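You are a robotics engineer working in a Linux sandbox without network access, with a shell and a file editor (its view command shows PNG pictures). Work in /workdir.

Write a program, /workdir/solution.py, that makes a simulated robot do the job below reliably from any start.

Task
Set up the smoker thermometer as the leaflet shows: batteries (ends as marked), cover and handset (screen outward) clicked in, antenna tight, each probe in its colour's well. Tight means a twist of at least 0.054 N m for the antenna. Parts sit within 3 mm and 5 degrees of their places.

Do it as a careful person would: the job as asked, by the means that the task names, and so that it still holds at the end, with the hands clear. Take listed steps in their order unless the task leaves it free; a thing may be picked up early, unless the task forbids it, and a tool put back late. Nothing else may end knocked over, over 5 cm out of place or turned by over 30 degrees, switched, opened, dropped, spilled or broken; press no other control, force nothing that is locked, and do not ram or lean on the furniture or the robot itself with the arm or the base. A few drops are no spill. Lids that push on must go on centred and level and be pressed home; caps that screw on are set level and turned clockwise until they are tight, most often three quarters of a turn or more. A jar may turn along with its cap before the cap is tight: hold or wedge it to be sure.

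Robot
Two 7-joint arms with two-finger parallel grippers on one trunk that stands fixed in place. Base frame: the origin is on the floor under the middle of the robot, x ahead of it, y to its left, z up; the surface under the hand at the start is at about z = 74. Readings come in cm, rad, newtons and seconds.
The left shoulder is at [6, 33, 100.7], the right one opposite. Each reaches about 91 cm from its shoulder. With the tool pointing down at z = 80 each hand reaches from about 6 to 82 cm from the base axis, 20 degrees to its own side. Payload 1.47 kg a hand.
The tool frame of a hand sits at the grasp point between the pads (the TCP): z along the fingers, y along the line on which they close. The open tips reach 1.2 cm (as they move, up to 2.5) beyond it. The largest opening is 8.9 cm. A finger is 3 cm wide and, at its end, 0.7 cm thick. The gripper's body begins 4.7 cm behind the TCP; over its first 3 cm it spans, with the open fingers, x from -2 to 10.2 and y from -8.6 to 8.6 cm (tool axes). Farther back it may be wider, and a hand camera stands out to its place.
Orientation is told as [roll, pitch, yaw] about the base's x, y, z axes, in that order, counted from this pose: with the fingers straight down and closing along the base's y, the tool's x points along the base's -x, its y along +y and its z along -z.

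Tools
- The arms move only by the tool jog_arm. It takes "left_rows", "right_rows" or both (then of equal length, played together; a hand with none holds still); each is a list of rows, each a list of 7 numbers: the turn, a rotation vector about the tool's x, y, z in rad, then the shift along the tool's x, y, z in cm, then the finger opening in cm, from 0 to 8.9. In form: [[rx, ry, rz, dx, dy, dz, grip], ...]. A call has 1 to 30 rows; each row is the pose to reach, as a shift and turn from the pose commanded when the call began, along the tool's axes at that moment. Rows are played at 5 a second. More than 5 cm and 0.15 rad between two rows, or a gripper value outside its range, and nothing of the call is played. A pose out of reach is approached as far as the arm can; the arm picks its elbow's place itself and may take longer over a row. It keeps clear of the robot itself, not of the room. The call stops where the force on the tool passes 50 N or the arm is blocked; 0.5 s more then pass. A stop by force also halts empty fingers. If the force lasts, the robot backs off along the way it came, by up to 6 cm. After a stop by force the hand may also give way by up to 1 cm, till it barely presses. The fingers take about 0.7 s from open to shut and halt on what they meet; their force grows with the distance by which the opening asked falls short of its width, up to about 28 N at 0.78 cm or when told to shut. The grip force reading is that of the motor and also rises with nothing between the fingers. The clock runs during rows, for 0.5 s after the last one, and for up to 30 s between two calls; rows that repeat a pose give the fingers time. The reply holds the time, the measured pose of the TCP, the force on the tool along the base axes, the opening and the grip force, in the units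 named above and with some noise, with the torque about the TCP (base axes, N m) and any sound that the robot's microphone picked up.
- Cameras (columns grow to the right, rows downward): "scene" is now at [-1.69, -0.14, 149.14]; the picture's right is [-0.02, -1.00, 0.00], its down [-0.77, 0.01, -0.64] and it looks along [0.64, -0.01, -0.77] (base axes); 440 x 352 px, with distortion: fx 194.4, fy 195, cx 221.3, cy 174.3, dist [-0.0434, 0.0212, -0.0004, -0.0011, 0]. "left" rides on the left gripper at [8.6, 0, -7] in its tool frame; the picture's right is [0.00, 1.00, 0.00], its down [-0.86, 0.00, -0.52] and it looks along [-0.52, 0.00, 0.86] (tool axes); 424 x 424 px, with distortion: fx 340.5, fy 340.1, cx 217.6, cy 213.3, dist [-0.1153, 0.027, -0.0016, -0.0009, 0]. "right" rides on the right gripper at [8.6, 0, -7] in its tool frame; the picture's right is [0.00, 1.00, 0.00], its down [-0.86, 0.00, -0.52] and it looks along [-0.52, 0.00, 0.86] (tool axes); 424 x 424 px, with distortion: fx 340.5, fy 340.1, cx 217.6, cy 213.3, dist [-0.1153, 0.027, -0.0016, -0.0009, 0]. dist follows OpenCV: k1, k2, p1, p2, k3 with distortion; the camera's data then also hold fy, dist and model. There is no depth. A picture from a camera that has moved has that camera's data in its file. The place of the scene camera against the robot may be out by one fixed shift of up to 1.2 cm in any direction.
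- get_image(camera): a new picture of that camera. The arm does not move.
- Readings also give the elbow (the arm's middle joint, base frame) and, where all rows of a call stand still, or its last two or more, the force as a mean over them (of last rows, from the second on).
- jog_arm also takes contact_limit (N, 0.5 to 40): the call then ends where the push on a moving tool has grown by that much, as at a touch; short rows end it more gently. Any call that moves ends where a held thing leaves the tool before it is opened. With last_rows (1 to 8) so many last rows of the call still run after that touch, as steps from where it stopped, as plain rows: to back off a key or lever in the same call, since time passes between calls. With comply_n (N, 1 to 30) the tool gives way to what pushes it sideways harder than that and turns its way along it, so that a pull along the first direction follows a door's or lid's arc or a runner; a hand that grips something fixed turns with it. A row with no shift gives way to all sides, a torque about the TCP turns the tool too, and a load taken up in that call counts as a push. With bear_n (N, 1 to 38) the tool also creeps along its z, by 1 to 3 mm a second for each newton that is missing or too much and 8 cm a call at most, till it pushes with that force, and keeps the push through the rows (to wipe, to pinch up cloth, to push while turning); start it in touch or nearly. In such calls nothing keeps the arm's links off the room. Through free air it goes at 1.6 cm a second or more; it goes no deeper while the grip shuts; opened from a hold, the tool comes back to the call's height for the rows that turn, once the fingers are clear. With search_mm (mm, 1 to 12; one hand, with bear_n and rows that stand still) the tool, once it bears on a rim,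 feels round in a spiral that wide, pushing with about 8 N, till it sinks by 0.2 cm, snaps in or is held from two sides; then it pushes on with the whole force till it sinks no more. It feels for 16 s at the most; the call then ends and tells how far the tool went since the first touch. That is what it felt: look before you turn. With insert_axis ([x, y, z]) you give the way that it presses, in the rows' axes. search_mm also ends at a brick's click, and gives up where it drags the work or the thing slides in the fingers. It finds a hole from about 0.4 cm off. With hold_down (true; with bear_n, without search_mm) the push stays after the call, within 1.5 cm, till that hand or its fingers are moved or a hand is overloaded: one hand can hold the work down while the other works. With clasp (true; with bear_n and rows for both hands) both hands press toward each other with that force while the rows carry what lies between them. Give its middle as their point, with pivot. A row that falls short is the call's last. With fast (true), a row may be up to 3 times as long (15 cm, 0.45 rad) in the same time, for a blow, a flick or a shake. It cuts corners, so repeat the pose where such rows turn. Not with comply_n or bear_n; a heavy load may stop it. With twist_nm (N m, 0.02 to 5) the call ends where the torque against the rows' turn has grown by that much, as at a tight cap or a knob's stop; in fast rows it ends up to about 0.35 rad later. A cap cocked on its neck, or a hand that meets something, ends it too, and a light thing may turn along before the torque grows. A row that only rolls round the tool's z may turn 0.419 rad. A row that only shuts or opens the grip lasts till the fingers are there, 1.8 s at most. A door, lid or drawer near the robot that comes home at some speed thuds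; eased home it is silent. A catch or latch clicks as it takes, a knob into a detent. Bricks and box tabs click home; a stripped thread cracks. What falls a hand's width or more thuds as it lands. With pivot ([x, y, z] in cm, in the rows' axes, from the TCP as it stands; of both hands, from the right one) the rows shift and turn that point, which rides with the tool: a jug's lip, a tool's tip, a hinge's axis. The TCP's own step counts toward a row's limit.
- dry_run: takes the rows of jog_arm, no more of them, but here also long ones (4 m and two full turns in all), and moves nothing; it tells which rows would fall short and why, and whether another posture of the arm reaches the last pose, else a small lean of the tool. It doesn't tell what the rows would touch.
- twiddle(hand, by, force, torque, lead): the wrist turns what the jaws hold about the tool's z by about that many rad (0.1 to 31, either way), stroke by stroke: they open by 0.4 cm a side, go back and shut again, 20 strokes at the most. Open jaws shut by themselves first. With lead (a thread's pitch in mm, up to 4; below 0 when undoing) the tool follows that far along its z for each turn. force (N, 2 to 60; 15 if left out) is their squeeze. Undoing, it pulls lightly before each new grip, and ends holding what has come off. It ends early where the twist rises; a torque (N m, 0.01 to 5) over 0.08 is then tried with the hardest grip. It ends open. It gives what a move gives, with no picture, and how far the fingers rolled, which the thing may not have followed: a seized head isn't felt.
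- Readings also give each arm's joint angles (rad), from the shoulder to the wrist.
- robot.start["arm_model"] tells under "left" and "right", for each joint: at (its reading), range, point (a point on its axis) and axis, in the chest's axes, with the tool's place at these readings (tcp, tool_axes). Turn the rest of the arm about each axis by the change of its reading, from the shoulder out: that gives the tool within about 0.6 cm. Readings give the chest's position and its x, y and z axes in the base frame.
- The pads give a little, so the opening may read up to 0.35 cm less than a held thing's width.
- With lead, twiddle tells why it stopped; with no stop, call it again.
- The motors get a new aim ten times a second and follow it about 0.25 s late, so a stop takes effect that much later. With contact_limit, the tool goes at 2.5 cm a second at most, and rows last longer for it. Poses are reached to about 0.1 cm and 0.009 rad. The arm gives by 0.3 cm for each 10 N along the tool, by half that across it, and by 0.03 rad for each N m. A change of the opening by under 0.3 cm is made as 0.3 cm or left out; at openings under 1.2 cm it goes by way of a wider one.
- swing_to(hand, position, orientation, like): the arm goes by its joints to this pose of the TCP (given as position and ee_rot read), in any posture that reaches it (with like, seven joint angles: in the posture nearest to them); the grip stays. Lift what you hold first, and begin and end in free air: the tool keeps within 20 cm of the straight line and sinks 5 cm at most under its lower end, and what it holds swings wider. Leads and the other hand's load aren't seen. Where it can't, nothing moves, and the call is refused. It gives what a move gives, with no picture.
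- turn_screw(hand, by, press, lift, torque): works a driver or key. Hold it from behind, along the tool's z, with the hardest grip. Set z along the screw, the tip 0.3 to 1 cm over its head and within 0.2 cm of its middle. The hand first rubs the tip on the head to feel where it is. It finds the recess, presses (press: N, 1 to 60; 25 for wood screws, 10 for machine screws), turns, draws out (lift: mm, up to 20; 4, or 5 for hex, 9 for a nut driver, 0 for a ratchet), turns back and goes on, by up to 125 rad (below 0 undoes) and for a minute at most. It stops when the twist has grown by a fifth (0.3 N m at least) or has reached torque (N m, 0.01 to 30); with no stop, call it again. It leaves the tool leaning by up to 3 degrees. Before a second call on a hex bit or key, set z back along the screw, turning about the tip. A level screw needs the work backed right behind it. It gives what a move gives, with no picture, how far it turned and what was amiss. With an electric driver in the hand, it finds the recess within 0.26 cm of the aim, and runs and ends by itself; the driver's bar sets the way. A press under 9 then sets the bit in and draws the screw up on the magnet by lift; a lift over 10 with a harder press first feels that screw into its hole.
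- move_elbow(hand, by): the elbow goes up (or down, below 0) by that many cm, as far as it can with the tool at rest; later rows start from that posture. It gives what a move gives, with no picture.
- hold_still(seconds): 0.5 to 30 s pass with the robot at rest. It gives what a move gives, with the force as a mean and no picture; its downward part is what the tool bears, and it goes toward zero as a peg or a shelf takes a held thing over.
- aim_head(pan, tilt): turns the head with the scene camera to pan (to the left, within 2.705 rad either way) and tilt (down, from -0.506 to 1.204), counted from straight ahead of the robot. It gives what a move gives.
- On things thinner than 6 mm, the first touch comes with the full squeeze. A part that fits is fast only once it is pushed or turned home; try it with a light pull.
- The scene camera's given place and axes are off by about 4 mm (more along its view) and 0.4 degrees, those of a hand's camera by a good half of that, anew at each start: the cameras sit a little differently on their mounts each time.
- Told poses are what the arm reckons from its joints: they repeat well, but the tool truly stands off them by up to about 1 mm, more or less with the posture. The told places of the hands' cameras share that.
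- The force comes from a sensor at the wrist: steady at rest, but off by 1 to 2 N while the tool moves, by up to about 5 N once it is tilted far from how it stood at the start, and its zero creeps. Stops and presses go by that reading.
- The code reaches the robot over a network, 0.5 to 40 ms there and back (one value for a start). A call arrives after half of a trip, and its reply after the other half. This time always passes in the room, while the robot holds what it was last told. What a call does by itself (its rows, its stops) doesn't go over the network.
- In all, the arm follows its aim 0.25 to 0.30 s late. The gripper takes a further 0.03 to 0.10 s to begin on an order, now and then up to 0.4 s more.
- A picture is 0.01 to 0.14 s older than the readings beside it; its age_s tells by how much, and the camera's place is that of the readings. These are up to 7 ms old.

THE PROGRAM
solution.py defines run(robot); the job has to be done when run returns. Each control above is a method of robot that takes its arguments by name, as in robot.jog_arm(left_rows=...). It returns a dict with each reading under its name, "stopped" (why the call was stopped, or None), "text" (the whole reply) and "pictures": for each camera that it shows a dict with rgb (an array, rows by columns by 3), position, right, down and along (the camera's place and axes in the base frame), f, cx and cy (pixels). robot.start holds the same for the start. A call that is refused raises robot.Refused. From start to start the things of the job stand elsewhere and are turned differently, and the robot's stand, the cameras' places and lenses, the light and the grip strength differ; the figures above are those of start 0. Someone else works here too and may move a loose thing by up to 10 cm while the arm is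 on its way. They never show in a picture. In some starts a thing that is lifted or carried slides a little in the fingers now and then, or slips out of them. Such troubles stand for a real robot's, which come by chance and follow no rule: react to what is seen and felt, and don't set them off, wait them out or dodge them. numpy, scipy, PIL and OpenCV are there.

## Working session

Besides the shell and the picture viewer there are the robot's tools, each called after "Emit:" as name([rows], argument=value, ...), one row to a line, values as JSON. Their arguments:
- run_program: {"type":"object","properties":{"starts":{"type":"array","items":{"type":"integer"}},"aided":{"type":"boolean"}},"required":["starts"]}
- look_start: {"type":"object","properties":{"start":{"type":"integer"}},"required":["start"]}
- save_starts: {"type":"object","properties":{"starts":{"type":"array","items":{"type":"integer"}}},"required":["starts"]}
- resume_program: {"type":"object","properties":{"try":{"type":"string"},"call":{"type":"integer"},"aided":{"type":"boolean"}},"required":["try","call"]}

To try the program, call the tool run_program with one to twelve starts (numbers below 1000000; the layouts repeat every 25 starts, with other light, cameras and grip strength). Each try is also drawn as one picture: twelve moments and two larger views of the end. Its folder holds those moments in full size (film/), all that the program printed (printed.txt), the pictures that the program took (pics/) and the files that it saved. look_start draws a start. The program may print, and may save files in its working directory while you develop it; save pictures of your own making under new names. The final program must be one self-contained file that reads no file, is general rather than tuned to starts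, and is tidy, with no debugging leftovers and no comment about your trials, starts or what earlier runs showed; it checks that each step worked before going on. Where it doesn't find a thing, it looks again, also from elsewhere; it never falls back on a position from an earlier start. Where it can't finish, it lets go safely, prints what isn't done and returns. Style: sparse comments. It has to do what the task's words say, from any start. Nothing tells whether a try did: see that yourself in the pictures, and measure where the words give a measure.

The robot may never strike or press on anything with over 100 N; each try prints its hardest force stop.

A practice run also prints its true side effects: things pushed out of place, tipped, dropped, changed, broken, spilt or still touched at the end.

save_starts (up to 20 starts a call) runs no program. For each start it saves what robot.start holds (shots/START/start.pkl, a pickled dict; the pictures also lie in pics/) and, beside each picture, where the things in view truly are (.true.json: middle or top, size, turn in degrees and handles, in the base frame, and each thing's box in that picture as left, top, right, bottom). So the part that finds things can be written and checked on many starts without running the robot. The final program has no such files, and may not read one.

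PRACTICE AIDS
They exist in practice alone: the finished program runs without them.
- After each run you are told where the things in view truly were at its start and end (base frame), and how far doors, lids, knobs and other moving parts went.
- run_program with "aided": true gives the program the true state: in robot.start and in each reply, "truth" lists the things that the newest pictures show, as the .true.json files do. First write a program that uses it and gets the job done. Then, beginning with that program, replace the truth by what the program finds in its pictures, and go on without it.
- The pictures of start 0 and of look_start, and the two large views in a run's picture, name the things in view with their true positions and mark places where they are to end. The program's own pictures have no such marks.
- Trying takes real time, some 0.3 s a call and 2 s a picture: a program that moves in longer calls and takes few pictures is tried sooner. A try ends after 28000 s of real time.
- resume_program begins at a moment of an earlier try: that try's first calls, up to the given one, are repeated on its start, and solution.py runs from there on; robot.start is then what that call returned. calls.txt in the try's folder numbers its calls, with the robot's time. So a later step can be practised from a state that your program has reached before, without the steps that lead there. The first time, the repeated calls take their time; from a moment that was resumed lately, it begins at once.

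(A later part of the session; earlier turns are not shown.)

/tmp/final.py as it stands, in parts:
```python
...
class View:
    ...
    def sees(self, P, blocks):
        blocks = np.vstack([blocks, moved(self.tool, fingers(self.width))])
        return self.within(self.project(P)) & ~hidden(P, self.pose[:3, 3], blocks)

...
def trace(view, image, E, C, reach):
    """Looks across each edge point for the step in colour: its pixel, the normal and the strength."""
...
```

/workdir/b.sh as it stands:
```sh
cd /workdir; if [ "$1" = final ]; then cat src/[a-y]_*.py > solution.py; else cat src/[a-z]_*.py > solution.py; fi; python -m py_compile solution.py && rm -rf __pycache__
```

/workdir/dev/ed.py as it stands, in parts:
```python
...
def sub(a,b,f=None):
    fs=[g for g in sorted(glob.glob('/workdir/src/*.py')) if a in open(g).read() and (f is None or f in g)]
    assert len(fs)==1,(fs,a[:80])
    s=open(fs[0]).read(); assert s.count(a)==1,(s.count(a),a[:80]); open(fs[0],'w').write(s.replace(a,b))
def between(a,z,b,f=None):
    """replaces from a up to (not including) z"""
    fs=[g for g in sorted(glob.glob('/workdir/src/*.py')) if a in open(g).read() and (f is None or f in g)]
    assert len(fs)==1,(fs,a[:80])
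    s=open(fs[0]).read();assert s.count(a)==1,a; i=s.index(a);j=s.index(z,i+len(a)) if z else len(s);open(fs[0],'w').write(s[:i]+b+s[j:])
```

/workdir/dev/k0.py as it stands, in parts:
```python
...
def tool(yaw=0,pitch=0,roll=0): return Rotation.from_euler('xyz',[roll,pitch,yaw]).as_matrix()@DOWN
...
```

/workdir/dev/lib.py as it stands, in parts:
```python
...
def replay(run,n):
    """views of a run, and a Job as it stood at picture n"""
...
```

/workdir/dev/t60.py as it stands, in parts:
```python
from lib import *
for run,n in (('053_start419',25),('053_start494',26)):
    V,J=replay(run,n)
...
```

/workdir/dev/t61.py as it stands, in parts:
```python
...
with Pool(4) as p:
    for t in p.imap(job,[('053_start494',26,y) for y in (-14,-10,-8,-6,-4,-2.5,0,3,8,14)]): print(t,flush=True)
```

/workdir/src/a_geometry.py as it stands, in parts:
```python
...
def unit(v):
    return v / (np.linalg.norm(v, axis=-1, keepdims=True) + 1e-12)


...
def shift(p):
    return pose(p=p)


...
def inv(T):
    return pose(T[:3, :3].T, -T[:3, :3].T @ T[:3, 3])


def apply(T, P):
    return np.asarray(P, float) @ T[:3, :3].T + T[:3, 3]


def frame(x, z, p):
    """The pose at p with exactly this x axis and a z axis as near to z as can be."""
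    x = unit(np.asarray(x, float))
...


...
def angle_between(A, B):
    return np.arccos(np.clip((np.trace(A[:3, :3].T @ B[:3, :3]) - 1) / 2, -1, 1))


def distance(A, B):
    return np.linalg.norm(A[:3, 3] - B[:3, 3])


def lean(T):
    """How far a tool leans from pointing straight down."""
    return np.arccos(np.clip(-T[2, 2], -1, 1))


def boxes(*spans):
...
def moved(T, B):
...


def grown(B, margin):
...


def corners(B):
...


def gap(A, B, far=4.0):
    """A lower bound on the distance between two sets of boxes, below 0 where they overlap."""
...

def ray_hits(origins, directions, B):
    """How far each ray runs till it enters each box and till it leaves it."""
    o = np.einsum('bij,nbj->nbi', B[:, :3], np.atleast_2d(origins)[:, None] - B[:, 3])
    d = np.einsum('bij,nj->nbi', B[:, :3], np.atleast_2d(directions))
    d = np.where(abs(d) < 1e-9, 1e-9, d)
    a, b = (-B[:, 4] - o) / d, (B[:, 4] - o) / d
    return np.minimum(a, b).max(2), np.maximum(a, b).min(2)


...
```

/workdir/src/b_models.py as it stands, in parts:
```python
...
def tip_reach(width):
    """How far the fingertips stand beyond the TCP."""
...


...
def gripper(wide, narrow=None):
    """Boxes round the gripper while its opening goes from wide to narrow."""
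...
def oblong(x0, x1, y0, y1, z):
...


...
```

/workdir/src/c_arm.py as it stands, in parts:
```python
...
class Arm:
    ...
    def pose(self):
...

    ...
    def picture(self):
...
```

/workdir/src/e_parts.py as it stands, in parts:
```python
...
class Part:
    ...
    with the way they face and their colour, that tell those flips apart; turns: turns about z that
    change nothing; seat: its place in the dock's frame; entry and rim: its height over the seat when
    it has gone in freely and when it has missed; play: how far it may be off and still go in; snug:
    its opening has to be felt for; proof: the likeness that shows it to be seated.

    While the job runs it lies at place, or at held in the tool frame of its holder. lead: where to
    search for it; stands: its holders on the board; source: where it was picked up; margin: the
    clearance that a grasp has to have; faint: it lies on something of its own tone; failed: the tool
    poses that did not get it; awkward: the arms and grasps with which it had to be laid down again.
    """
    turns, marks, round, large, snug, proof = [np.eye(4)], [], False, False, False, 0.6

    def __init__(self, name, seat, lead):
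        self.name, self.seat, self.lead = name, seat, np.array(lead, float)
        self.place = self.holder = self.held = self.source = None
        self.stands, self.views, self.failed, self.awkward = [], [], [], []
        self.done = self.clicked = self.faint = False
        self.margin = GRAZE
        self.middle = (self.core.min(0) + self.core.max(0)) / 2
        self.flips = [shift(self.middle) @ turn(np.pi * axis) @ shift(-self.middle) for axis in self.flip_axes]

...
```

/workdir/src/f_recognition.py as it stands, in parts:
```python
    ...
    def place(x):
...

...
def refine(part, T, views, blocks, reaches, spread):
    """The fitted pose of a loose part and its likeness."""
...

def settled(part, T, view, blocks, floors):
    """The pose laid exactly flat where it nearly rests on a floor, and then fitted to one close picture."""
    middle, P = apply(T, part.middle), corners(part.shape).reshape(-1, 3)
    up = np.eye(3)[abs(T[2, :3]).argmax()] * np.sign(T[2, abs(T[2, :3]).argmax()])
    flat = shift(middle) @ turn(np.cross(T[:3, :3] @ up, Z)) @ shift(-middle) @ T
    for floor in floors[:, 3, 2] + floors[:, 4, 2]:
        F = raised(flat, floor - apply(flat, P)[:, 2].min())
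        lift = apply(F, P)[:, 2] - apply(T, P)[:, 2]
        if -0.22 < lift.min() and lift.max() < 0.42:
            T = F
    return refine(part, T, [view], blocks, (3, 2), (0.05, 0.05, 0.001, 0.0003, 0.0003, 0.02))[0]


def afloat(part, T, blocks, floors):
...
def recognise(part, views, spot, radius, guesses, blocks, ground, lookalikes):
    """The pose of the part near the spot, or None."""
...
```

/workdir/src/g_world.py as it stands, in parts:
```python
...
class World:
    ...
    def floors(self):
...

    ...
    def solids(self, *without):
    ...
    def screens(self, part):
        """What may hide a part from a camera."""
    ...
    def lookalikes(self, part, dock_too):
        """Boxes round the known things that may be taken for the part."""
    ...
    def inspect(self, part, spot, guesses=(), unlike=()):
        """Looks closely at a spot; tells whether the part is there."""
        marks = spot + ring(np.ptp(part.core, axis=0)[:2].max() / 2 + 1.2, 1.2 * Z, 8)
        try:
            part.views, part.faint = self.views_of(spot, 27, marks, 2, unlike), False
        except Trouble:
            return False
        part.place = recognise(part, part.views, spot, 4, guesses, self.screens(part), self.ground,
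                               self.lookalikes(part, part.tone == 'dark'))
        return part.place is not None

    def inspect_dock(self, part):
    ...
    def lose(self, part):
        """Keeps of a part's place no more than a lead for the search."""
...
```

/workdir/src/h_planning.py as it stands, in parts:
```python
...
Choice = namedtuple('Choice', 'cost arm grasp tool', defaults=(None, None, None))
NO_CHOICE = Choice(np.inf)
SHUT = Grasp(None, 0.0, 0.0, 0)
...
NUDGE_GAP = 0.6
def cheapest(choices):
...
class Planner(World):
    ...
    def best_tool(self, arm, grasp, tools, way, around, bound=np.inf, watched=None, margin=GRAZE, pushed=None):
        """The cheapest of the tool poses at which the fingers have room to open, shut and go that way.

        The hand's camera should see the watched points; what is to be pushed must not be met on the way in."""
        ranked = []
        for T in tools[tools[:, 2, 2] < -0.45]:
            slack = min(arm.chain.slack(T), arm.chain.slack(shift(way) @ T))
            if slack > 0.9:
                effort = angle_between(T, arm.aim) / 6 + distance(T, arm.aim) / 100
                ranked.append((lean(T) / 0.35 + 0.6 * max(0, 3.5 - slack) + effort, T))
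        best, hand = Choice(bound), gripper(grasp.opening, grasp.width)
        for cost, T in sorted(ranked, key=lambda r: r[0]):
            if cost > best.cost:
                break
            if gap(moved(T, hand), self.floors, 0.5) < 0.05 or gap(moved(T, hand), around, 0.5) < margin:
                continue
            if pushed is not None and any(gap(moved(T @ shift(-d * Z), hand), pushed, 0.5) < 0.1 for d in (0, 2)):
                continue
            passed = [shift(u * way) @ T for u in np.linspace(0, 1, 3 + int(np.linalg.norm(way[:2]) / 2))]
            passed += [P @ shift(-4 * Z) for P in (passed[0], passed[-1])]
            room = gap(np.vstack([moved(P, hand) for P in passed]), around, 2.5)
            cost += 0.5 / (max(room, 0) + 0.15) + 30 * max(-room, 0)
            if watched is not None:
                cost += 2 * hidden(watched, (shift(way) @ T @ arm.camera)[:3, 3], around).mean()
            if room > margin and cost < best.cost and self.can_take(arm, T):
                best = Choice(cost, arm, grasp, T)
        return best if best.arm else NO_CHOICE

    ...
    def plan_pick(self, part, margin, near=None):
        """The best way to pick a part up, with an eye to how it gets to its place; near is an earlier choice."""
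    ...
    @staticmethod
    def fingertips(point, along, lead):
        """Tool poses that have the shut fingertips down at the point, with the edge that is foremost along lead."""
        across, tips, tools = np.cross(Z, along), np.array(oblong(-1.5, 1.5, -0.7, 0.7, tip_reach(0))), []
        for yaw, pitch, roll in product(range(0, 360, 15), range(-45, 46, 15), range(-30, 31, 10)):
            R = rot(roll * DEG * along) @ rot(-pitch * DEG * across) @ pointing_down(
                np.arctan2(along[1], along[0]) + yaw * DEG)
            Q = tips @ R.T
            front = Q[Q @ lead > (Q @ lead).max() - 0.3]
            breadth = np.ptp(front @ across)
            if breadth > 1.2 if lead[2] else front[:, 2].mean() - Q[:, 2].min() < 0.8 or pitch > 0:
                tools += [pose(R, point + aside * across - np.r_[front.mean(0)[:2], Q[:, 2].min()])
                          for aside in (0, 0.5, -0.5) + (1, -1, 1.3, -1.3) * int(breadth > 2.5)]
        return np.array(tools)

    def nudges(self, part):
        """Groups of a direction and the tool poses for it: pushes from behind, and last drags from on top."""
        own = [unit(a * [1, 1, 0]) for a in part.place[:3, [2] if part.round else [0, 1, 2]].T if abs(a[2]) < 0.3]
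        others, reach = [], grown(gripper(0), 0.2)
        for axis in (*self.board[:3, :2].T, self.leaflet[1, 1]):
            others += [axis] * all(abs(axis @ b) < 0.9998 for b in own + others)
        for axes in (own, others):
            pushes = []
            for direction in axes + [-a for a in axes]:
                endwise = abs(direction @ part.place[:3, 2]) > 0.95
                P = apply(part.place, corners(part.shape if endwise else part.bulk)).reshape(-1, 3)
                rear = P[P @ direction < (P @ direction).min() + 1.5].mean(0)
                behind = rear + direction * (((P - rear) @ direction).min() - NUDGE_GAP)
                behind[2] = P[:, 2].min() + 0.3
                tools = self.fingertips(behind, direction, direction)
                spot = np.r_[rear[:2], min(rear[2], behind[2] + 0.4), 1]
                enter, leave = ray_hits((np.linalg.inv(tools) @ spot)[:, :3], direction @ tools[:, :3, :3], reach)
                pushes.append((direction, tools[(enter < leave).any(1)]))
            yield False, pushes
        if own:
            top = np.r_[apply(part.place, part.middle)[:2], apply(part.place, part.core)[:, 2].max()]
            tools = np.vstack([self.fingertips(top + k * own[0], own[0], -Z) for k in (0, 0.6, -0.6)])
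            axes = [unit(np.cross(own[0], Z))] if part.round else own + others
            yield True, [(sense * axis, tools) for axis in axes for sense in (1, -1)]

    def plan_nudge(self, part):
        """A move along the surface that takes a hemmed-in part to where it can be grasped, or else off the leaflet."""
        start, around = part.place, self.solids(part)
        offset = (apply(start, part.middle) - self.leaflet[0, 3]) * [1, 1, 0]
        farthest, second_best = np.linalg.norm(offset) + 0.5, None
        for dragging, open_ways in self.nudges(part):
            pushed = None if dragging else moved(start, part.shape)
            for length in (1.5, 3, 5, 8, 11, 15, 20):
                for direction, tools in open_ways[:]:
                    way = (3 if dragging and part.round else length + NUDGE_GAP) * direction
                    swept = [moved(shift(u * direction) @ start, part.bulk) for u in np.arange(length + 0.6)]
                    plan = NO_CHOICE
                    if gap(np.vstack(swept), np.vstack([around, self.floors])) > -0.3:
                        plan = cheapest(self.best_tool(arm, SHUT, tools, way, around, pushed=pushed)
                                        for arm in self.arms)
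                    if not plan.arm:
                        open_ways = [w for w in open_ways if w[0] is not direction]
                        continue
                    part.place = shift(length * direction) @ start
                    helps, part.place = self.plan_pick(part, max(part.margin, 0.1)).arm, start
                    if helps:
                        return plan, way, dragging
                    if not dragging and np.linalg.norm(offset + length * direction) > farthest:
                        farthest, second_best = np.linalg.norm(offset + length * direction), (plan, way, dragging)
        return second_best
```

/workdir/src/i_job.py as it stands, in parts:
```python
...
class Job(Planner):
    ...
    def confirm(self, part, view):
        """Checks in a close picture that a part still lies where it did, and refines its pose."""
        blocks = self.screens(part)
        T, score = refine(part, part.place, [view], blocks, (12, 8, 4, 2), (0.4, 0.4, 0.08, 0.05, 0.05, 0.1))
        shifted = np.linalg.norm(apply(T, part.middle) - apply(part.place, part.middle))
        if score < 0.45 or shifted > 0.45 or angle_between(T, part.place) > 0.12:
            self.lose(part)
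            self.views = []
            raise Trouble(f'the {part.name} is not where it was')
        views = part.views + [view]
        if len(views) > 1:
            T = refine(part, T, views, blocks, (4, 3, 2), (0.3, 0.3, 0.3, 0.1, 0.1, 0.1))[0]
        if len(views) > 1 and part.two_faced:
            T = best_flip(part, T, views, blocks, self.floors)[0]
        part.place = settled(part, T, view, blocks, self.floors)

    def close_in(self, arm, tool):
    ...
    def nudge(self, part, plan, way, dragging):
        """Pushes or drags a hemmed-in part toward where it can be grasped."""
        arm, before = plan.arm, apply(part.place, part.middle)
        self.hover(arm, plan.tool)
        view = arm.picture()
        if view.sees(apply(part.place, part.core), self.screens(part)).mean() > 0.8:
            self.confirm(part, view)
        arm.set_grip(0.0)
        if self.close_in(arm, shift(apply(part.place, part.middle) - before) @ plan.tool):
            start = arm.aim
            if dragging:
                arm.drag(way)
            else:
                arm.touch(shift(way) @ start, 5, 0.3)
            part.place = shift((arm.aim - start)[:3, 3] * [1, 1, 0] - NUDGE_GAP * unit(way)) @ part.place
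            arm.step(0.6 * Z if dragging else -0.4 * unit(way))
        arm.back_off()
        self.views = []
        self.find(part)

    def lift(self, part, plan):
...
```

```bash
cd /workdir; cat src/c_arm.py; cd dev; cat > t62.py <<'E'
from lib import *
import cProfile,pstats
for run,ns in (('053_start419',(25,28,31,36,41,46)),('053_start444',(25,30,33,36,42)),('053_start469',(29,35,40,45,48))):
    V,J=replay(run,ns[0])
    for n in ns:
        v=V[n];pl=[x[1] for x in v.data['parts'][:3] if x[1] is not None and x[1][0,3]>75][0]
        print(run,n,unit(pl[:3,3]-v.pose[:3,3]),np.linalg.norm(pl[:3,3]-v.pose[:3,3]).round(1))
V,J=replay('053_start494',26)
p=[b for b in J.parts[:3] if b.place is not None and b.place[0,3]>75][0]
print(len(p.grasps))
cProfile.run('J.plan_pick(p,0.1)','/tmp/prof');pstats.Stats('/tmp/prof').sort_stats('cumtime').print_stats(10)
E
python t62.py | cut -c1-140
```

```text
# ---------------------------------------------------------------- arms

class Chain:
    """Kinematics of one arm."""

    def __init__(self, model, chest):
        self.rest = np.array(model['at'])
        self.low, self.high = np.array(model['range']).T + [[0.02], [-0.02]]
        self.points = apply(chest, model['point'])
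        self.axes = unit(np.array(model['axis']) @ chest[:3, :3].T)
        axes = Rotation.from_matrix(np.array(model['tool_axes']).T).as_matrix()
        self.tool = chest @ pose(axes, model['tcp'])
        shoulder, elbow, wrist = self.points[[0, 3, 5]]
        self.shoulder = shoulder
        self.length = np.linalg.norm(elbow - shoulder) + np.linalg.norm(wrist - elbow)
        offset = apply(inv(self.tool), wrist)
        self.wrist_back, self.wrist_out = -offset[2], np.hypot(*offset[:2])

    def forward(self, q):
        R, p = np.eye(3), np.zeros(3)
        axes, points = np.empty((2, 7, 3))
        for i in range(7):
            axes[i], points[i] = R @ self.axes[i], R @ self.points[i] + p
            R = R @ rot(self.axes[i] * (q[i] - self.rest[i]))
            p = points[i] - R @ self.points[i]
        T = pose(R, p) @ self.tool
        return T, np.vstack([np.cross(axes, T[:3, 3] - points).T, 20 * axes.T]), points

    def inverse(self, q, goal, steps=25):
        for _ in range(steps):
            T, J, _ = self.forward(q)
            miss = np.r_[goal[:3, 3] - T[:3, 3], 20 * rotvec(goal @ inv(T))]
            if np.linalg.norm(miss) < 0.02:
                break
            dq = J.T @ np.linalg.solve(J @ J.T + 0.5 * np.eye(6), miss)
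            q = np.clip(q + dq * min(1, 0.5 / abs(dq).max()), self.low, self.high)
        return q, np.linalg.norm(miss)

    def slack(self, T):
        """How much farther the arm could stretch with the tool at T."""
        d = apply(inv(T), self.shoulder)
        return self.length - np.hypot(np.hypot(*d[:2]) - self.wrist_out, d[2] + self.wrist_back)

    def guess(self, T):
        d = T[:3, 3] - 20 * T[:3, 2] - self.shoulder
        bearing = np.arctan2(d[1], d[0])
        x = rot(np.cross(T[:3, 2], -Z)) @ T[:3, 0]
        roll = (np.arctan2(x[1], x[0]) - bearing + np.pi) % (2 * np.pi) - np.pi
        sense = np.sign(self.axes[0, 2])
        return np.array([bearing * sense, 0.3, 0, 1.5, 0, 1.2, -roll * sense])

    def posture(self, T):
        """Joint angles for T with the elbow up, or None."""
        if self.slack(T) < 0.8:
            return None
        seed = self.guess(T)
        for roll in (seed[6], -seed[6] if abs(seed[6]) > 2 else 0):
            q = self.inverse(np.r_[seed[:6], np.clip(roll, -2.7, 2.7)], T)[0]
            for _ in range(4):
                idle = np.linalg.svd(self.forward(q)[1])[2][-1]
                if abs(idle[2]) > 0.15 and abs(q[2]) > 0.02:
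                    q = self.inverse(q - idle * np.clip(q[2] / idle[2], -0.4, 0.4), T)[0]
            q, miss = self.inverse(q, T)
            if miss < 0.1:
                return q
        return None

    def links(self, q):
        """Boxes round the forearm and the wrist."""
        points = self.forward(q)[2]
        out = []
        for a, b in ((points[3], points[5]), (points[5], points[6])):
            span = boxes((-4, np.linalg.norm(b - a) + 4, -5, 5, -5, 5))
            out.append(moved(frame(b - a, Z + 0.01 * X, a), span))
        return np.vstack(out)


class Arm:
    def __init__(self, bot, side):
        self.bot, self.side = bot, side
        start = bot.last
        chest = pose(np.array(start['chest axes']).T, start['chest position'])
        self.chain = Chain(start['arm_model'][side], chest)
        self.aim = self.pose
        self.grip = OPEN
        self.part = self.gripped = self.gripped_width = None
        self.camera = inv(self.pose) @ camera_pose(start['pictures'][side])
        self.gains = np.ones(3)
        self.home = pose(pointing_down(np.pi), self.chain.shoulder + [24, 0.24 * self.chain.shoulder[1], 8])

    def read(self, name):
        return np.array(self.bot.last[f'{self.side}_{name}'], float)

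    @property
    def pose(self):
        roll, pitch, yaw = self.read('ee_rot')
        return pose(pointing_down(yaw, pitch, roll), self.read('position'))

    @property
    def width(self):
        return float(self.read('grip_width'))

    @property
    def joints(self):
        return self.read('joint angles')

    def solids(self, T):
        load = moved(self.part.held, self.part.shape) if self.part else boxes()
        return moved(T, np.vstack([gripper(round(self.width, 1)), load]))

    def command(self, name, **arguments):
        reply = self.bot.call(name, **arguments)
        if self.part and reply['stopped'] and 'as was asked' not in reply['stopped']:
            self.bot.call('hold_still', seconds=0.5)
        if self.part and abs(self.width - self.gripped) > 0.5:
            self.aim = self.pose
            raise Slipped(f'the {self.part.name} slipped')
        return reply

    def play(self, poses, **options):
        """Runs through the poses; tells whether it got to the end."""
        for k in range(0, len(poses), 30):
            batch, origin = poses[k:k + 30], self.aim
            rows = [[*rotvec(T), *T[:3, 3], self.grip] for T in inv(origin) @ np.array(batch)]
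            reply = self.command('jog_arm', **{f'{self.side}_rows': np.array(rows).tolist()}, **options)
            self.aim = batch[-1]
            if 'out of reach' in reply['text']:
                self.aim = self.pose
                return False
            if reply['stopped']:
                way, now = self.aim[:3, 3] - origin[:3, 3], self.pose
                if 'contact_limit' in options and angle_between(origin, self.aim) < 0.01:
                    along = unit(way) * (unit(way) @ (now[:3, 3] - origin[:3, 3]))
                    self.aim = shift(along) @ origin
                else:
                    self.aim = now
                return False
        return True

    def line(self, goal, step=2.5, rest=0, **options):
        start = self.aim
        way, spin = goal[:3, 3] - start[:3, 3], rotvec(goal @ inv(start))
        n = int(max(1, np.ceil(np.linalg.norm(way) / step), np.ceil(np.linalg.norm(spin) / 0.12)))
        poses = [pose(rot(spin * u) @ start[:3, :3], start[:3, 3] + way * u) for u in np.arange(1, n + 1) / n]
        return self.play(poses + [goal] * rest, **options)

    def exactly(self, goal):
        """The aim that brings the tool to a near goal, given how far it stands off its present aim."""
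        return goal @ inv(self.pose) @ self.aim

    def step(self, way, **options):
        return self.line(shift(way) @ self.aim, **options)

    def touch(self, goal, force=2.5, step=0.2):
        """Moves to the goal unless it meets something, twice at the same place; tells whether it did."""
        met = None
        for _ in range(4):
            if self.line(goal, step, contact_limit=force):
                return False
            if met is not None and distance(met, self.pose) < 0.15:
                break
            met = self.pose
        return True

    def lower(self, depth):
        """Goes down, slowly at both ends, till it meets something; tells whether it did."""
        stages = [(1.4, 0.2), (depth - 2.6, 0.45), (1.2, 0.2)] if depth > 3.5 else [(depth, 0.2)]
        return any(self.touch(raised(self.aim, -way), 2.5 if step < 0.3 else 3.5, step) for way, step in stages)

    def back_off(self, way=4.5):
        self.line(self.aim @ shift(-way * Z), step=1.2)

    def set_grip(self, width):
        if width != self.grip:
            self.grip = width
            self.play([self.aim])

    def press(self, force, depth):
        """Pushes down, yielding sideways, till a click, that force or that depth; tells whether it clicked."""
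        start, origin, zero = self.aim, self.pose, self.read('force')
        outward = unit((start[:3, 3] - self.chain.shoulder) * [1, 1, 0])
        offset, clicks = np.zeros(3), self.bot.clicks
        for _ in range(14):
            felt, gone = self.read('force') - zero, (self.pose - origin)[:3, 3]
            if felt[2] > force - 1 or -gone[2] > depth or np.hypot(*gone[:2]) > 0.35 or self.bot.clicks > clicks:
                break
            more = min(force - felt[2] + 0.5, 6 if felt[2] > 1.5 else 4)
            offset += [0.03 * felt[0], 0.03 * felt[1], -0.07 * more]
            # The arm's give carries the tool outward under load.
            creep = 0.026 * (max(felt[2], 0) + (more if felt[2] > 1.5 else more / 2))
            self.play([shift(offset - creep * outward) @ start] * 3)
        self.line(pose(start[:3, :3], self.pose[:3, 3]), rest=1)
        return self.bot.clicks > clicks

    def feel_round(self):
        """Bears lightly on a rim and circles till the held part sinks in."""
        self.command('jog_arm', **{f'{self.side}_rows': [[0, 0, 0, 0, 0, 0, self.grip]] * 2}, bear_n=4, search_mm=4,
                     insert_axis=(-self.aim[2, :3]).tolist())
        self.aim = pose(self.aim[:3, :3], self.pose[:3, 3])

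    def drag(self, way):
        """Bears lightly on what lies under the fingertips and draws it along, till they slide off it."""
        self.lower(1.2)
        top, legs = self.pose[2, 3], int(np.ceil(np.linalg.norm(way) / 1.6))
        for _ in range(legs):
            free = self.line(shift(way / legs) @ self.aim, step=0.2, bear_n=4, contact_limit=12)
            self.aim = pose(self.aim[:3, :3], self.pose[:3, 3])
            if not free or abs(self.aim[2, 3] - top) > 0.4:
                break

    def joint_path(self, q0, q1):
        n = int(max(2, np.ceil(abs(q1 - q0)[:6].max() / 0.05), np.ceil(abs(q1 - q0)[6] / 0.1)))
        return q0 + (q1 - q0) * np.linspace(0, 1, n + 1)[:, None]

    def clearance(self, qs, obstacles):
        return min(gap(np.vstack([self.solids(self.chain.forward(q)[0]), self.chain.links(q)]), obstacles)
                   for q in qs)

    def swing(self, goal, q, splits=4):
        """Goes straight by the joints, in shorter legs if the whole way is refused."""
        try:
            reply = self.command('swing_to', hand=self.side, position=goal[:3, 3].tolist(),
                                 orientation=roll_pitch_yaw(goal), like=q.tolist())
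        except Refusal:
            half = (self.joints + q) / 2
            legs = ((self.chain.forward(half)[0], half), (goal, q))
            return splits > 0 and all(self.swing(*leg, splits - 1) for leg in legs)
        self.aim = self.pose if reply['stopped'] else goal
        return not reply['stopped']

    def above(self, T, rise, level):
        """T raised, drawn in as far as the reach needs, and with the tool upright if level."""
        R = T[:3, :3]
        if level:
            tilt = np.cross(R[:, 2], -Z)
            R = rot(unit(tilt) * np.arccos(np.clip(-R[2, 2], -1, 1))) @ R
        out = pose(R, T[:3, 3] + rise * Z)
        inward = unit((self.chain.shoulder - T[:3, 3]) * [1, 1, 0])
        for _ in range(30):
            if self.chain.slack(out) > 1.5:
                break
            out = shift(inward) @ out
        return out

    def travel(self, goal):
        """Goes to the goal through free air."""
        self.bot.make_room(self)
        if distance(goal, self.aim) < 2.5 and angle_between(goal, self.aim) < 0.15:
            self.line(self.exactly(goal), step=0.8, rest=1)
            return
        obstacles = self.bot.obstacles(self)
        q_goal = self.chain.posture(goal)
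        if q_goal is None:
            raise Trouble('a pose is out of reach')
        routes = [(0, 0, False), (0, 5, False), (5, 0, False), (5, 5, False), (11, 11, False),
                  (4, 4, True), (11, 11, True), (20, 20, False), (20, 20, True), (30, 30, False)]
        floor = self.aim[2, 3]
        for room, (leave, arrive, level) in product((2.0, 0.7), routes):
            leave = leave and max(floor + leave - self.aim[2, 3], 0.1)
            stops = [self.above(T, rise, level) for T, rise in ((self.aim, leave), (goal, arrive)) if rise]
            qs = [self.joints] + [self.chain.posture(T) for T in stops] + [q_goal]
            for rise, end, stop, k in ((leave, self.joints, 0, 1), (arrive, q_goal, -1, -2)):
                if rise and not level:
                    q, miss = self.chain.inverse(end, stops[stop])
                    qs[k] = q if miss < 0.1 else qs[k]
            if any(q is None for q in qs):
                continue
            need = min(room, self.clearance([qs[0], qs[-1]], obstacles) - 0.3)
            if any(self.clearance(self.joint_path(a, b), obstacles) < need for a, b in zip(qs, qs[1:])):
                continue
            if all(self.swing(T, q) for T, q in zip(stops + [goal], qs[1:])):
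                return
        raise Trouble('found no free way for the arm')

    def picture(self):
        data = self.bot.robot.get_image(camera=self.side)['pictures'][self.side]
        return View(data, self)
053_start419 25 [ 0.116 -0.454 -0.884] 19.8
053_start419 28 [ 0.223 -0.464 -0.857] 19.9
053_start419 31 [ 0.22  -0.465 -0.858] 19.9
053_start419 36 [-0.048 -0.957 -0.284] 21.9
053_start419 41 [ 0.224 -0.464 -0.857] 19.9
053_start419 46 [-0.029 -0.958 -0.285] 21.9
053_start444 25 [-0.067 -0.911 -0.407] 20.7
053_start444 30 [ 0.039 -0.903 -0.429] 21.9
053_start444 33 [ 0.226 -0.476 -0.85 ] 19.9
053_start444 36 [ 0.225 -0.474 -0.851] 19.9
053_start444 42 [-0.06  -0.952 -0.301] 22.0
053_start469 29 [ 0.225 -0.337 -0.915] 20.9
053_start469 35 [ 0.217 -0.338 -0.916] 20.8
053_start469 40 [ 0.217 -0.477 -0.852] 20.2
053_start469 45 [ 0.05   0.766 -0.641] 24.5
053_start469 48 [ 0.222  0.045 -0.974] 19.9
562
Fri Dec 25 23:56:59 2026    /tmp/prof

         2118116 function calls in 4.594 seconds

   Ordered by: cumulative time
   List reduced from 105 to 10 due to restriction <10>

   ncalls  tottime  percall  cumtime  percall filename:lineno(function)
        1    0.000    0.000    4.594    4.594 {built-in method builtins.exec}
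        1    0.000    0.000    4.594    4.594 <string>:1(<module>)
        1    0.020    0.020    4.594    4.594 /workdir/src/h_planning.py:80(plan_pick)
     1124    0.225    0.000    4.546    0.004 /workdir/src/h_planning.py:19(best_tool)
     8849    0.687    0.000    2.235    0.000 /workdir/src/a_geometry.py:142(gap)
    54280    0.354    0.000    1.198    0.000 /workdir/src/c_arm.py:41(slack)
    54280    0.302    0.000    0.615    0.000 /workdir/src/a_geometry.py:75(inv)
    81421    0.173    0.000    0.460    0.000 /workdir/src/a_geometry.py:57(pose)
```

```bash
cd /workdir; cp -r src /tmp/src_v1; PYTHONPATH=dev python - <<'E'
from ed import *
sub('''    def fingertips(point, along, lead):
        """Tool poses that have the shut fingertips down at the point, with the edge that is foremost along lead."""
        across, tips, tools = np.cross(Z, along), np.array(oblong(-1.5, 1.5, -0.7, 0.7, tip_reach(0))), []
''','''    def fingertips(point, along, lead, height=3):
        """Tool poses that have the shut fingertips down at the point, with the edge that is foremost along lead.

        What of the tips is more than that height over their lowest corner does not count."""
        tips = np.array(list(product(np.linspace(-1.5, 1.5, 2 if lead[2] else 13), (-0.7, 0.7), [tip_reach(0)])))
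        across, tools = np.cross(Z, along), []
''')
sub('''            Q = tips @ R.T
            front =''','''            Q = tips @ R.T
            Q = Q[Q[:, 2] < Q[:, 2].min() + height]
            front =''')
between('    def nudges(self, part):','        return second_best\n','''    def nudges(self, part, start):
        """Groups of a direction and the tool poses for it: pushes from behind, and last drags from on top."""
        own = [unit(a * [1, 1, 0]) for a in start[:3, [2] if part.round else [0, 1, 2]].T if abs(a[2]) < 0.3]
        own = [next((b for b in self.board[:3, :2].T if abs(a @ b) > 0.999), a) for a in own]
        others, reach = [], grown(gripper(0), 0.2)
        for axis in (*self.board[:3, :2].T, self.leaflet[1, 1]):
            others += [axis] * all(abs(axis @ b) < 0.9998 for b in own + others)
        for axes in (own, others):
            pushes = []
            for direction in axes + [-a for a in axes]:
                endwise = abs(direction @ start[:3, 2]) > 0.95
                P = apply(start, corners(part.shape if endwise else part.bulk)).reshape(-1, 3)
                back = P[P @ direction < (P @ direction).min() + 1.5]
                rear = back.mean(0)
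                behind = rear + direction * (((P - rear) @ direction).min() - NUDGE_GAP)
                behind[2] = P[:, 2].min() + 0.3
                tools = self.fingertips(behind, direction, direction, max(back[:, 2].max() - behind[2], 0.3))
                spot = np.r_[rear[:2], min(rear[2], behind[2] + 0.4), 1]
                enter, leave = ray_hits((np.linalg.inv(tools) @ spot)[:, :3], direction @ tools[:, :3, :3], reach)
                pushes.append((direction, tools[(enter < leave).any(1)]))
            yield False, pushes
        if own:
            top = np.r_[apply(start, part.middle)[:2], apply(start, part.core)[:, 2].max()]
            tools = np.vstack([self.fingertips(top + k * own[0], own[0], -Z) for k in (0, 0.6, -0.6)])
            axes = [unit(np.cross(own[0], Z))] if part.round else own + others
            yield True, [(sense * axis, tools) for axis in axes for sense in (1, -1)]

    def moves(self, part, start):
        """The nudges that there is room for, the short ones first, each with the place that the part gets to."""
        around = self.solids(part)
        for dragging, open_ways in self.nudges(part, start):
            pushed = None if dragging else moved(start, part.shape)
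            for length in (1.5, 3, 5, 8, 11, 15, 20):
                for direction, tools in open_ways[:]:
                    way = (3 if dragging and part.round else length + NUDGE_GAP) * direction
                    swept = [moved(shift(u * direction) @ start, part.bulk) for u in np.arange(length + 0.6)]
                    plan = NO_CHOICE
                    if gap(np.vstack(swept), np.vstack([around, self.floors])) > -0.3:
                        plan = cheapest(self.best_tool(arm, SHUT, tools, way, around, pushed=pushed)
                                        for arm in self.arms)
                    if plan.arm:
                        yield (plan, way, dragging), shift(length * direction) @ start
                    else:
                        open_ways = [w for w in open_ways if w[0] is not direction]

    def plan_nudge(self, part):
        """The first of a few nudges that take a hemmed-in part to where it can be grasped, or else off the leaflet."""
        def freedom(reached):
            return np.hypot(*(apply(reached[1], part.middle) - self.leaflet[0, 3])[:2])

        start = part.place
        known, done = [(None, start)], 0
        for _ in range(3):
            front, done = sorted(known[done:], key=freedom)[:-4:-1], len(known)
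            for first, place in front if done < 40 else ():
                for nudge, T in self.moves(part, place):
                    if all(distance(T, other) > 0.3 for _, other in known):
                        known.append((first or nudge, T))
                        part.place = T
                        helps, part.place = self.plan_pick(part, max(part.margin, 0.1)).arm, start
                        if helps:
                            return first or nudge
        best = max(known, key=freedom)
        return best[0] if freedom(best) > freedom(known[0]) + 0.5 else None
''')
E
cat dev/ed.py; tail -32 src/h_planning.py
```

```text
import glob
def sub(a,b,f=None):
    fs=[g for g in sorted(glob.glob('/workdir/src/*.py')) if a in open(g).read() and (f is None or f in g)]
    assert len(fs)==1,(fs,a[:80])
    s=open(fs[0]).read(); assert s.count(a)==1,(s.count(a),a[:80]); open(fs[0],'w').write(s.replace(a,b))
def between(a,z,b,f=None):
    """replaces from a up to (not including) z"""
    fs=[g for g in sorted(glob.glob('/workdir/src/*.py')) if a in open(g).read() and (f is None or f in g)]
    assert len(fs)==1,(fs,a[:80])
    s=open(fs[0]).read();assert s.count(a)==1,a; i=s.index(a);j=s.index(z,i+len(a)) if z else len(s);open(fs[0],'w').write(s[:i]+b+s[j:])
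                for direction, tools in open_ways[:]:
                    way = (3 if dragging and part.round else length + NUDGE_GAP) * direction
                    swept = [moved(shift(u * direction) @ start, part.bulk) for u in np.arange(length + 0.6)]
                    plan = NO_CHOICE
                    if gap(np.vstack(swept), np.vstack([around, self.floors])) > -0.3:
                        plan = cheapest(self.best_tool(arm, SHUT, tools, way, around, pushed=pushed)
                                        for arm in self.arms)
                    if plan.arm:
                        yield (plan, way, dragging), shift(length * direction) @ start
                    else:
                        open_ways = [w for w in open_ways if w[0] is not direction]

    def plan_nudge(self, part):
        """The first of a few nudges that take a hemmed-in part to where it can be grasped, or else off the leaflet."""
        def freedom(reached):
            return np.hypot(*(apply(reached[1], part.middle) - self.leaflet[0, 3])[:2])

        start = part.place
        known, done = [(None, start)], 0
        for _ in range(3):
            front, done = sorted(known[done:], key=freedom)[:-4:-1], len(known)
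            for first, place in front if done < 40 else ():
                for nudge, T in self.moves(part, place):
                    if all(distance(T, other) > 0.3 for _, other in known):
                        known.append((first or nudge, T))
                        part.place = T
                        helps, part.place = self.plan_pick(part, max(part.margin, 0.1)).arm, start
                        if helps:
                            return first or nudge
        best = max(known, key=freedom)
        return best[0] if freedom(best) > freedom(known[0]) + 0.5 else None
        return second_best
```

```bash
cd /workdir; PYTHONPATH=dev python - <<'E'
from ed import *
sub('''else None
        return second_best
''','''else None
''')
sub('''def settled(part, T, view, blocks, floors):
    """The pose laid exactly flat where it nearly rests on a floor, and then fitted to one close picture."""''',
'''def laid_flat(part, T, floors):
    """The pose laid exactly flat where it nearly rests on a floor."""''')
sub('''            T = F
    return refine(part, T, [view], blocks, (3, 2), (0.05, 0.05, 0.001, 0.0003, 0.0003, 0.02))[0]
''','''            T = F
    return T


def settled(part, T, views, blocks):
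    """The pose fitted with its height and its slope left as they are."""
    return refine(part, T, views, blocks, (3, 2), (0.05, 0.05, 0.001, 0.0003, 0.0003, 0.02))[0]
''')
sub('''        part.place = settled(part, T, view, blocks, self.floors)
''','''        part.place = settled(part, laid_flat(part, T, self.floors), [view], blocks)
''')
sub('''        part.place = recognise(part, part.views, spot, 4, guesses, self.screens(part), self.ground,
                               self.lookalikes(part, part.tone == 'dark'))
        return part.place is not None
''','''        blocks = self.screens(part)
        T = recognise(part, part.views, spot, 4, guesses, blocks, self.ground,
                      self.lookalikes(part, part.tone == 'dark'))
        flat = T if T is None else laid_flat(part, T, self.floors[1:])
        part.place = T if flat is T else settled(part, flat, part.views, blocks)
        return T is not None
''')
sub('''        if score < 0.45 or shifted > 0.45 or angle_between(T, part.place) > 0.12:
            self.lose(part)
            self.views = []
''','''        if score < 0.45 or shifted > 0.45 or angle_between(T, part.place) > 0.12:
            # If it has been found there anew since the last doubt, it is the close picture that misleads.
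            if part.views and part.doubted is not None and distance(part.doubted, part.place) < 0.3:
                return
            part.doubted, self.views = part.place, []
            self.lose(part)
''')
sub('''        self.place = self.holder = self.held = self.source = None
''','''        self.place = self.holder = self.held = self.source = self.doubted = None
''')
sub('''    poses that did not get it; awkward: the arms and grasps with which it had to be laid down again.
''','''    poses that did not get it; awkward: the arms and grasps with which it had to be laid down again;
    doubted: the place that a close picture did not bear out.
''')
sub('''        view = arm.picture()
        if view.sees(apply(part.place, part.core), self.screens(part)).mean() > 0.8:
''','''        view = arm.picture()
        steep = unit(view.pose[:3, 3] - before)[2] > 0.55
        if steep and view.sees(apply(part.place, part.core), self.screens(part)).mean() > 0.8:
''')
E
sh b.sh; cd dev; cat > t63.py <<'E'
from lib import *
from multiprocessing import Pool
def job(a):
    run,n,y=a
    V,J=replay(run,n)
    part=[b for b in J.parts[:3] if b.place is not None and b.place[0,3]>75][0]
    if y is None:
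        T=part.place;F=laid_flat(part,T,J.floors[1:]);part.place=settled(part,F,V[n-2:n],J.screens(part))
    else: part.place=J.board@frame(-Z,Y,(12.7,y,-0.5))
    t=time.process_time();r=J.plan_nudge(part)
    return '%s y %s %s: %s %.0fs'%(run,y,(inv(J.board)@part.place)[:3,3].round(2),r and (r[0].arm.side,round(r[0].cost,1),r[0].tool[:3,2].round(1),r[1].round(1),r[2]),time.process_time()-t)
with Pool(2) as p:
    for t in p.imap(job,[('053_start494',26,None),('053_start419',25,None),('053_start444',25,None),('053_start469',29,None)]+[('053_start494',26,y) for y in (-14,-8,-6,3,8.5,14)]): print(t,flush=True)
E
time OMP_NUM_THREADS=1 python t63.py
```

```text
053_start494 y None [12.8  -2.45 -0.53]: ('right', np.float64(9.4), array([ 0.2,  0.3, -1. ]), array([-0. ,  5.6, -0. ]), False) 15s
053_start419 y None [12.71 -2.62 -0.32]: ('right', np.float64(9.4), array([ 0.2,  0.3, -1. ]), array([-0. ,  5.6, -0. ]), False) 28s
053_start444 y None [12.72 -2.59 -0.29]: ('right', np.float64(8.9), array([ 0.2,  0.3, -1. ]), array([-0. ,  5.6, -0. ]), False) 24s
053_start469 y None [12.77 -2.44 -0.51]: ('right', np.float64(6.1), array([ 0.2,  0.3, -1. ]), array([ 0. ,  5.6, -0. ]), False) 25s
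053_start494 y -14 [ 12.7 -14.   -0.5]: None 33s
053_start494 y -8 [12.7 -8.  -0.5]: None 7s
053_start494 y -6 [12.7 -6.  -0.5]: None 2s
053_start494 y 3 [12.7  3.  -0.5]: ('left', np.float64(3.1), array([ 0.3, -0.5, -0.8]), array([ 3.,  0., -0.]), True) 8s
053_start494 y 8.5 [12.7  8.5 -0.5]: ('left', np.float64(3.4), array([ 0.2, -0.3, -1. ]), array([-0. ,  2.1, -0. ]), False) 2s
053_start494 y 14 [12.7 14.  -0.5]: ('left', np.float64(3.3), array([ 0.5,  0.3, -0.8]), array([ 3.,  0., -0.]), True) 10s
real	1m26.512s
user	2m38.776s
sys	0m1.165s
```

```bash
cd /workdir; PYTHONPATH=dev python - <<'E'
from ed import *
sub('''def laid_flat(part, T, floors):''','''def laid_flat(part, T, floors, most=0.22):''')
sub('''        if -0.22 < lift.min() and''','''        if -most < lift.min() and''')
sub('''laid_flat(part, T, self.floors[1:])''','''laid_flat(part, T, self.floors[1:], 0.42)''')
sub('''range(-45, 46, 15), range(-30, 31, 10)):''','''range(-45, 46, 15), range(-30, 31, 5)):''')
sub('''for aside in (0, 0.5, -0.5) + (1, -1, 1.3, -1.3) * int(breadth > 2.5)]''','''for aside in (0, 0.3, -0.3, 0.6, -0.6) + (1, -1, 1.3, -1.3) * int(breadth > 2.5)]''')
E
cd dev; sed -i 's/laid_flat(part,T,J.floors\[1:\])/laid_flat(part,T,J.floors[1:],.42)/' t63.py; time OMP_NUM_THREADS=1 python t63.py
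```

```text
053_start494 y None [12.8  -2.45 -0.53]: None 49s
053_start419 y None [12.71 -2.62 -0.51]: ('right', np.float64(7.3), array([ 0.2,  0.3, -1. ]), array([-0. ,  5.6, -0. ]), False) 32s
053_start444 y None [12.72 -2.59 -0.49]: ('right', np.float64(6.9), array([ 0.2,  0.3, -1. ]), array([-0. ,  5.6, -0. ]), False) 36s
053_start469 y None [12.77 -2.44 -0.51]: ('left', np.float64(5.7), array([ 0.4, -0.7, -0.6]), array([ 3., -0.,  0.]), True) 63s
053_start494 y -14 [ 12.7 -14.   -0.5]: ('right', np.float64(7.0), array([ 0.2,  0.3, -1. ]), array([  0. , -11.6,   0. ]), False) 18s
053_start494 y -8 [12.7 -8.  -0.5]: None 29s
053_start494 y -6 [12.7 -6.  -0.5]: None 15s
053_start494 y 3 [12.7  3.  -0.5]: ('left', np.float64(3.1), array([ 0.3, -0.5, -0.8]), array([ 3.,  0., -0.]), True) 12s
053_start494 y 8.5 [12.7  8.5 -0.5]: ('left', np.float64(3.2), array([ 0.2, -0.3, -1. ]), array([-0. ,  2.1, -0. ]), False) 3s
053_start494 y 14 [12.7 14.  -0.5]: ('left', np.float64(2.5), array([ 0.3, -0.3, -0.9]), array([ 3.,  0., -0.]), True) 14s
real	2m24.117s
user	4m31.588s
sys	0m0.798s
```

```bash
cd /workdir; PYTHONPATH=dev python - <<'E'
from ed import *
sub('''np.clip((np.trace(A[:3, :3].T @ B[:3, :3]) - 1) / 2, -1, 1))''','''np.clip(((A[..., :3, :3] * B[..., :3, :3]).sum((-2, -1)) - 1) / 2, -1, 1))''')
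sub('''    return np.linalg.norm(A[:3, 3] - B[:3, 3])''','''    return np.linalg.norm(A[..., :3, 3] - B[..., :3, 3], axis=-1)''')
sub('''np.clip(-T[2, 2], -1, 1))

''','''np.clip(-T[..., 2, 2], -1, 1))

''')
sub('''        d = apply(inv(T), self.shoulder)
        return self.length - np.hypot(np.hypot(*d[:2]) - self.wrist_out, d[2] + self.wrist_back)
''','''        x, y, z = ((self.shoulder - T[..., :3, 3])[..., None] * T[..., :3, :3]).sum(-2).T
        return self.length - np.hypot(np.hypot(x, y) - self.wrist_out, z + self.wrist_back)
''')
sub('''def ray_hits(''','''def pierces(poses, A, B):
    """At which of the poses a corner of the boxes A is well inside one of the larger of the boxes B."""
    P = corners(A).reshape(-1, 3) @ poses[:, :3, :3].transpose(0, 2, 1) + poses[:, None, :3, 3]
    clear = np.arange(len(poses))
    for box in grown(B[B[:, 4].min(1) > 0.5], -0.13):
        clear = clear[~(abs((P[clear] - box[3]) @ box[:3].T) < box[4]).all(2).any(1)]
    return ~np.isin(np.arange(len(poses)), clear)


def ray_hits(''')
between('''        ranked = []
''','''            if cost > best.cost:''','''        best, hand = Choice(bound), gripper(grasp.opening, grasp.width)
        slack = np.minimum(arm.chain.slack(tools), arm.chain.slack(shift(way) @ tools))
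        costs = (lean(tools) / 0.35 + 0.6 * np.maximum(0, 3.5 - slack) + angle_between(tools, arm.aim) / 6
                 + distance(tools, arm.aim) / 100)
        fit = np.flatnonzero((tools[:, 2, 2] < -0.45) & (slack > 0.9) & (costs <= bound))
        for offset, solids in ((0, self.floors), (0, around), (1, around)):
            if len(fit):
                fit = fit[~pierces(shift(offset * way) @ tools[fit], hand, solids)]
        for cost, T in sorted(zip(costs[fit], tools[fit]), key=lambda r: r[0]):
''')
E
sed -n 17,46p src/h_planning.py; grep -n "fit\b" src/h_planning.py; cd dev; sed -i '/^for run,ns/,/print(run,n,unit/d' t62.py; python t62.py | cut -c1-130
```

```text
    """Chooses arms, grasps and tool poses."""

    def best_tool(self, arm, grasp, tools, way, around, bound=np.inf, watched=None, margin=GRAZE, pushed=None):
        """The cheapest of the tool poses at which the fingers have room to open, shut and go that way.

        The hand's camera should see the watched points; what is to be pushed must not be met on the way in."""
        best, hand = Choice(bound), gripper(grasp.opening, grasp.width)
        slack = np.minimum(arm.chain.slack(tools), arm.chain.slack(shift(way) @ tools))
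        costs = (lean(tools) / 0.35 + 0.6 * np.maximum(0, 3.5 - slack) + angle_between(tools, arm.aim) / 6
                 + distance(tools, arm.aim) / 100)
        fit = np.flatnonzero((tools[:, 2, 2] < -0.45) & (slack > 0.9) & (costs <= bound))
        for offset, solids in ((0, self.floors), (0, around), (1, around)):
            if len(fit):
                fit = fit[~pierces(shift(offset * way) @ tools[fit], hand, solids)]
        for cost, T in sorted(zip(costs[fit], tools[fit]), key=lambda r: r[0]):
            if cost > best.cost:
                break
            if gap(moved(T, hand), self.floors, 0.5) < 0.05 or gap(moved(T, hand), around, 0.5) < margin:
                continue
            if pushed is not None and any(gap(moved(T @ shift(-d * Z), hand), pushed, 0.5) < 0.1 for d in (0, 2)):
                continue
            passed = [shift(u * way) @ T for u in np.linspace(0, 1, 3 + int(np.linalg.norm(way[:2]) / 2))]
            passed += [P @ shift(-4 * Z) for P in (passed[0], passed[-1])]
            room = gap(np.vstack([moved(P, hand) for P in passed]), around, 2.5)
            cost += 0.5 / (max(room, 0) + 0.15) + 30 * max(-room, 0)
            if watched is not None:
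                cost += 2 * hidden(watched, (shift(way) @ T @ arm.camera)[:3, 3], around).mean()
            if room > margin and cost < best.cost and self.can_take(arm, T):
                best = Choice(cost, arm, grasp, T)
        return best if best.arm else NO_CHOICE
27:        fit = np.flatnonzero((tools[:, 2, 2] < -0.45) & (slack > 0.9) & (costs <= bound))
29:            if len(fit):
30:                fit = fit[~pierces(shift(offset * way) @ tools[fit], hand, solids)]
31:        for cost, T in sorted(zip(costs[fit], tools[fit]), key=lambda r: r[0]):
562
Sat Dec 26 00:02:47 2026    /tmp/prof

         132856 function calls in 0.411 seconds

   Ordered by: cumulative time
   List reduced from 124 to 10 due to restriction <10>

   ncalls  tottime  percall  cumtime  percall filename:lineno(function)
        1    0.000    0.000    0.411    0.411 {built-in method builtins.exec}
        1    0.000    0.000    0.411    0.411 <string>:1(<module>)
        1    0.010    0.010    0.411    0.411 /workdir/src/h_planning.py:81(plan_pick)
     1124    0.051    0.000    0.388    0.000 /workdir/src/h_planning.py:19(best_tool)
     1056    0.084    0.000    0.179    0.000 /workdir/src/a_geometry.py:158(pierces)
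     2248    0.039    0.000    0.059    0.000 /workdir/src/c_arm.py:41(slack)
    11549    0.057    0.000    0.057    0.000 {method 'reduce' of 'numpy.ufunc' objects}
     2948    0.002    0.000    0.027    0.000 {method 'all' of 'numpy.ndarray' objects}
     3374    0.002    0.000    0.026    0.000 {method 'sum' of 'numpy.ndarray' objects}
     1124    0.013    0.000    0.025    0.000 /workdir/src/a_geometry.py:104(angle_between)
```

```bash
cd /workdir; PYTHONPATH=dev python - <<'E'
from ed import *
between('''        fit = np.flatnonzero(''','''            if cost > best.cost:''','''        left = np.flatnonzero((tools[:, 2, 2] < -0.45) & (slack > 0.9) & (costs <= bound))
        for offset, solids in ((0, self.floors), (0, around), (1, around)):
            if len(left):
                left = left[~pierces(shift(offset * way) @ tools[left], hand, solids)]
        for cost, T in sorted(zip(costs[left], tools[left]), key=lambda r: r[0]):
''')
between('''    def plan_nudge(self, part):''','','''    def plan_nudge(self, part):
        """The first of a few nudges that take a hemmed-in part to where it can be grasped, or else off the leaflet."""
        start = part.place
        queue, known = [(0, None, start)], [(None, start)]
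        while queue and len(known) < 120:
            cost, first, place = queue.pop(0)
            for nudge, T in self.moves(part, place):
                if all(distance(T, other) > (0.8 if first else 0.3) for _, other in known):
                    part.place = T
                    helps, part.place = self.plan_pick(part, max(part.margin, 0.1)).arm, start
                    if helps:
                        return first or nudge
                    known.append((first or nudge, T))
                    queue.append((cost + 4 + nudge[0].cost, *known[-1]))
            queue.sort(key=lambda entry: entry[0])
        away = [np.hypot(*(apply(T, part.middle) - self.leaflet[0, 3])[:2]) for _, T in known]
        return known[np.argmax(away)][0] if max(away) > away[0] + 0.5 else None
''')
E
cd dev; time OMP_NUM_THREADS=1 python t63.py
```

```text
053_start494 y None [12.8  -2.45 -0.53]: ('right', np.float64(5.9), array([ 0.2,  0.3, -1. ]), array([-0. ,  2.1, -0. ]), False) 35s
053_start419 y None [12.71 -2.62 -0.51]: ('right', np.float64(7.3), array([ 0.2,  0.3, -1. ]), array([-0. ,  5.6, -0. ]), False) 16s
053_start444 y None [12.72 -2.59 -0.49]: ('right', np.float64(6.9), array([ 0.2,  0.3, -1. ]), array([-0. ,  5.6, -0. ]), False) 17s
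053_start469 y None [12.77 -2.44 -0.51]: ('left', np.float64(5.7), array([ 0.4, -0.7, -0.6]), array([ 3., -0.,  0.]), True) 69s
053_start494 y -14 [ 12.7 -14.   -0.5]: ('right', np.float64(7.0), array([ 0.2,  0.3, -1. ]), array([  0. , -11.6,   0. ]), False) 5s
053_start494 y -8 [12.7 -8.  -0.5]: None 14s
053_start494 y -6 [12.7 -6.  -0.5]: None 11s
053_start494 y 3 [12.7  3.  -0.5]: ('left', np.float64(3.1), array([ 0.3, -0.5, -0.8]), array([ 3.,  0., -0.]), True) 6s
053_start494 y 8.5 [12.7  8.5 -0.5]: ('left', np.float64(3.2), array([ 0.2, -0.3, -1. ]), array([-0. ,  2.1, -0. ]), False) 1s
053_start494 y 14 [12.7 14.  -0.5]: ('left', np.float64(2.5), array([ 0.3, -0.3, -0.9]), array([ 3.,  0., -0.]), True) 8s
real	2m24.415s
user	3m4.542s
sys	0m1.658s
```

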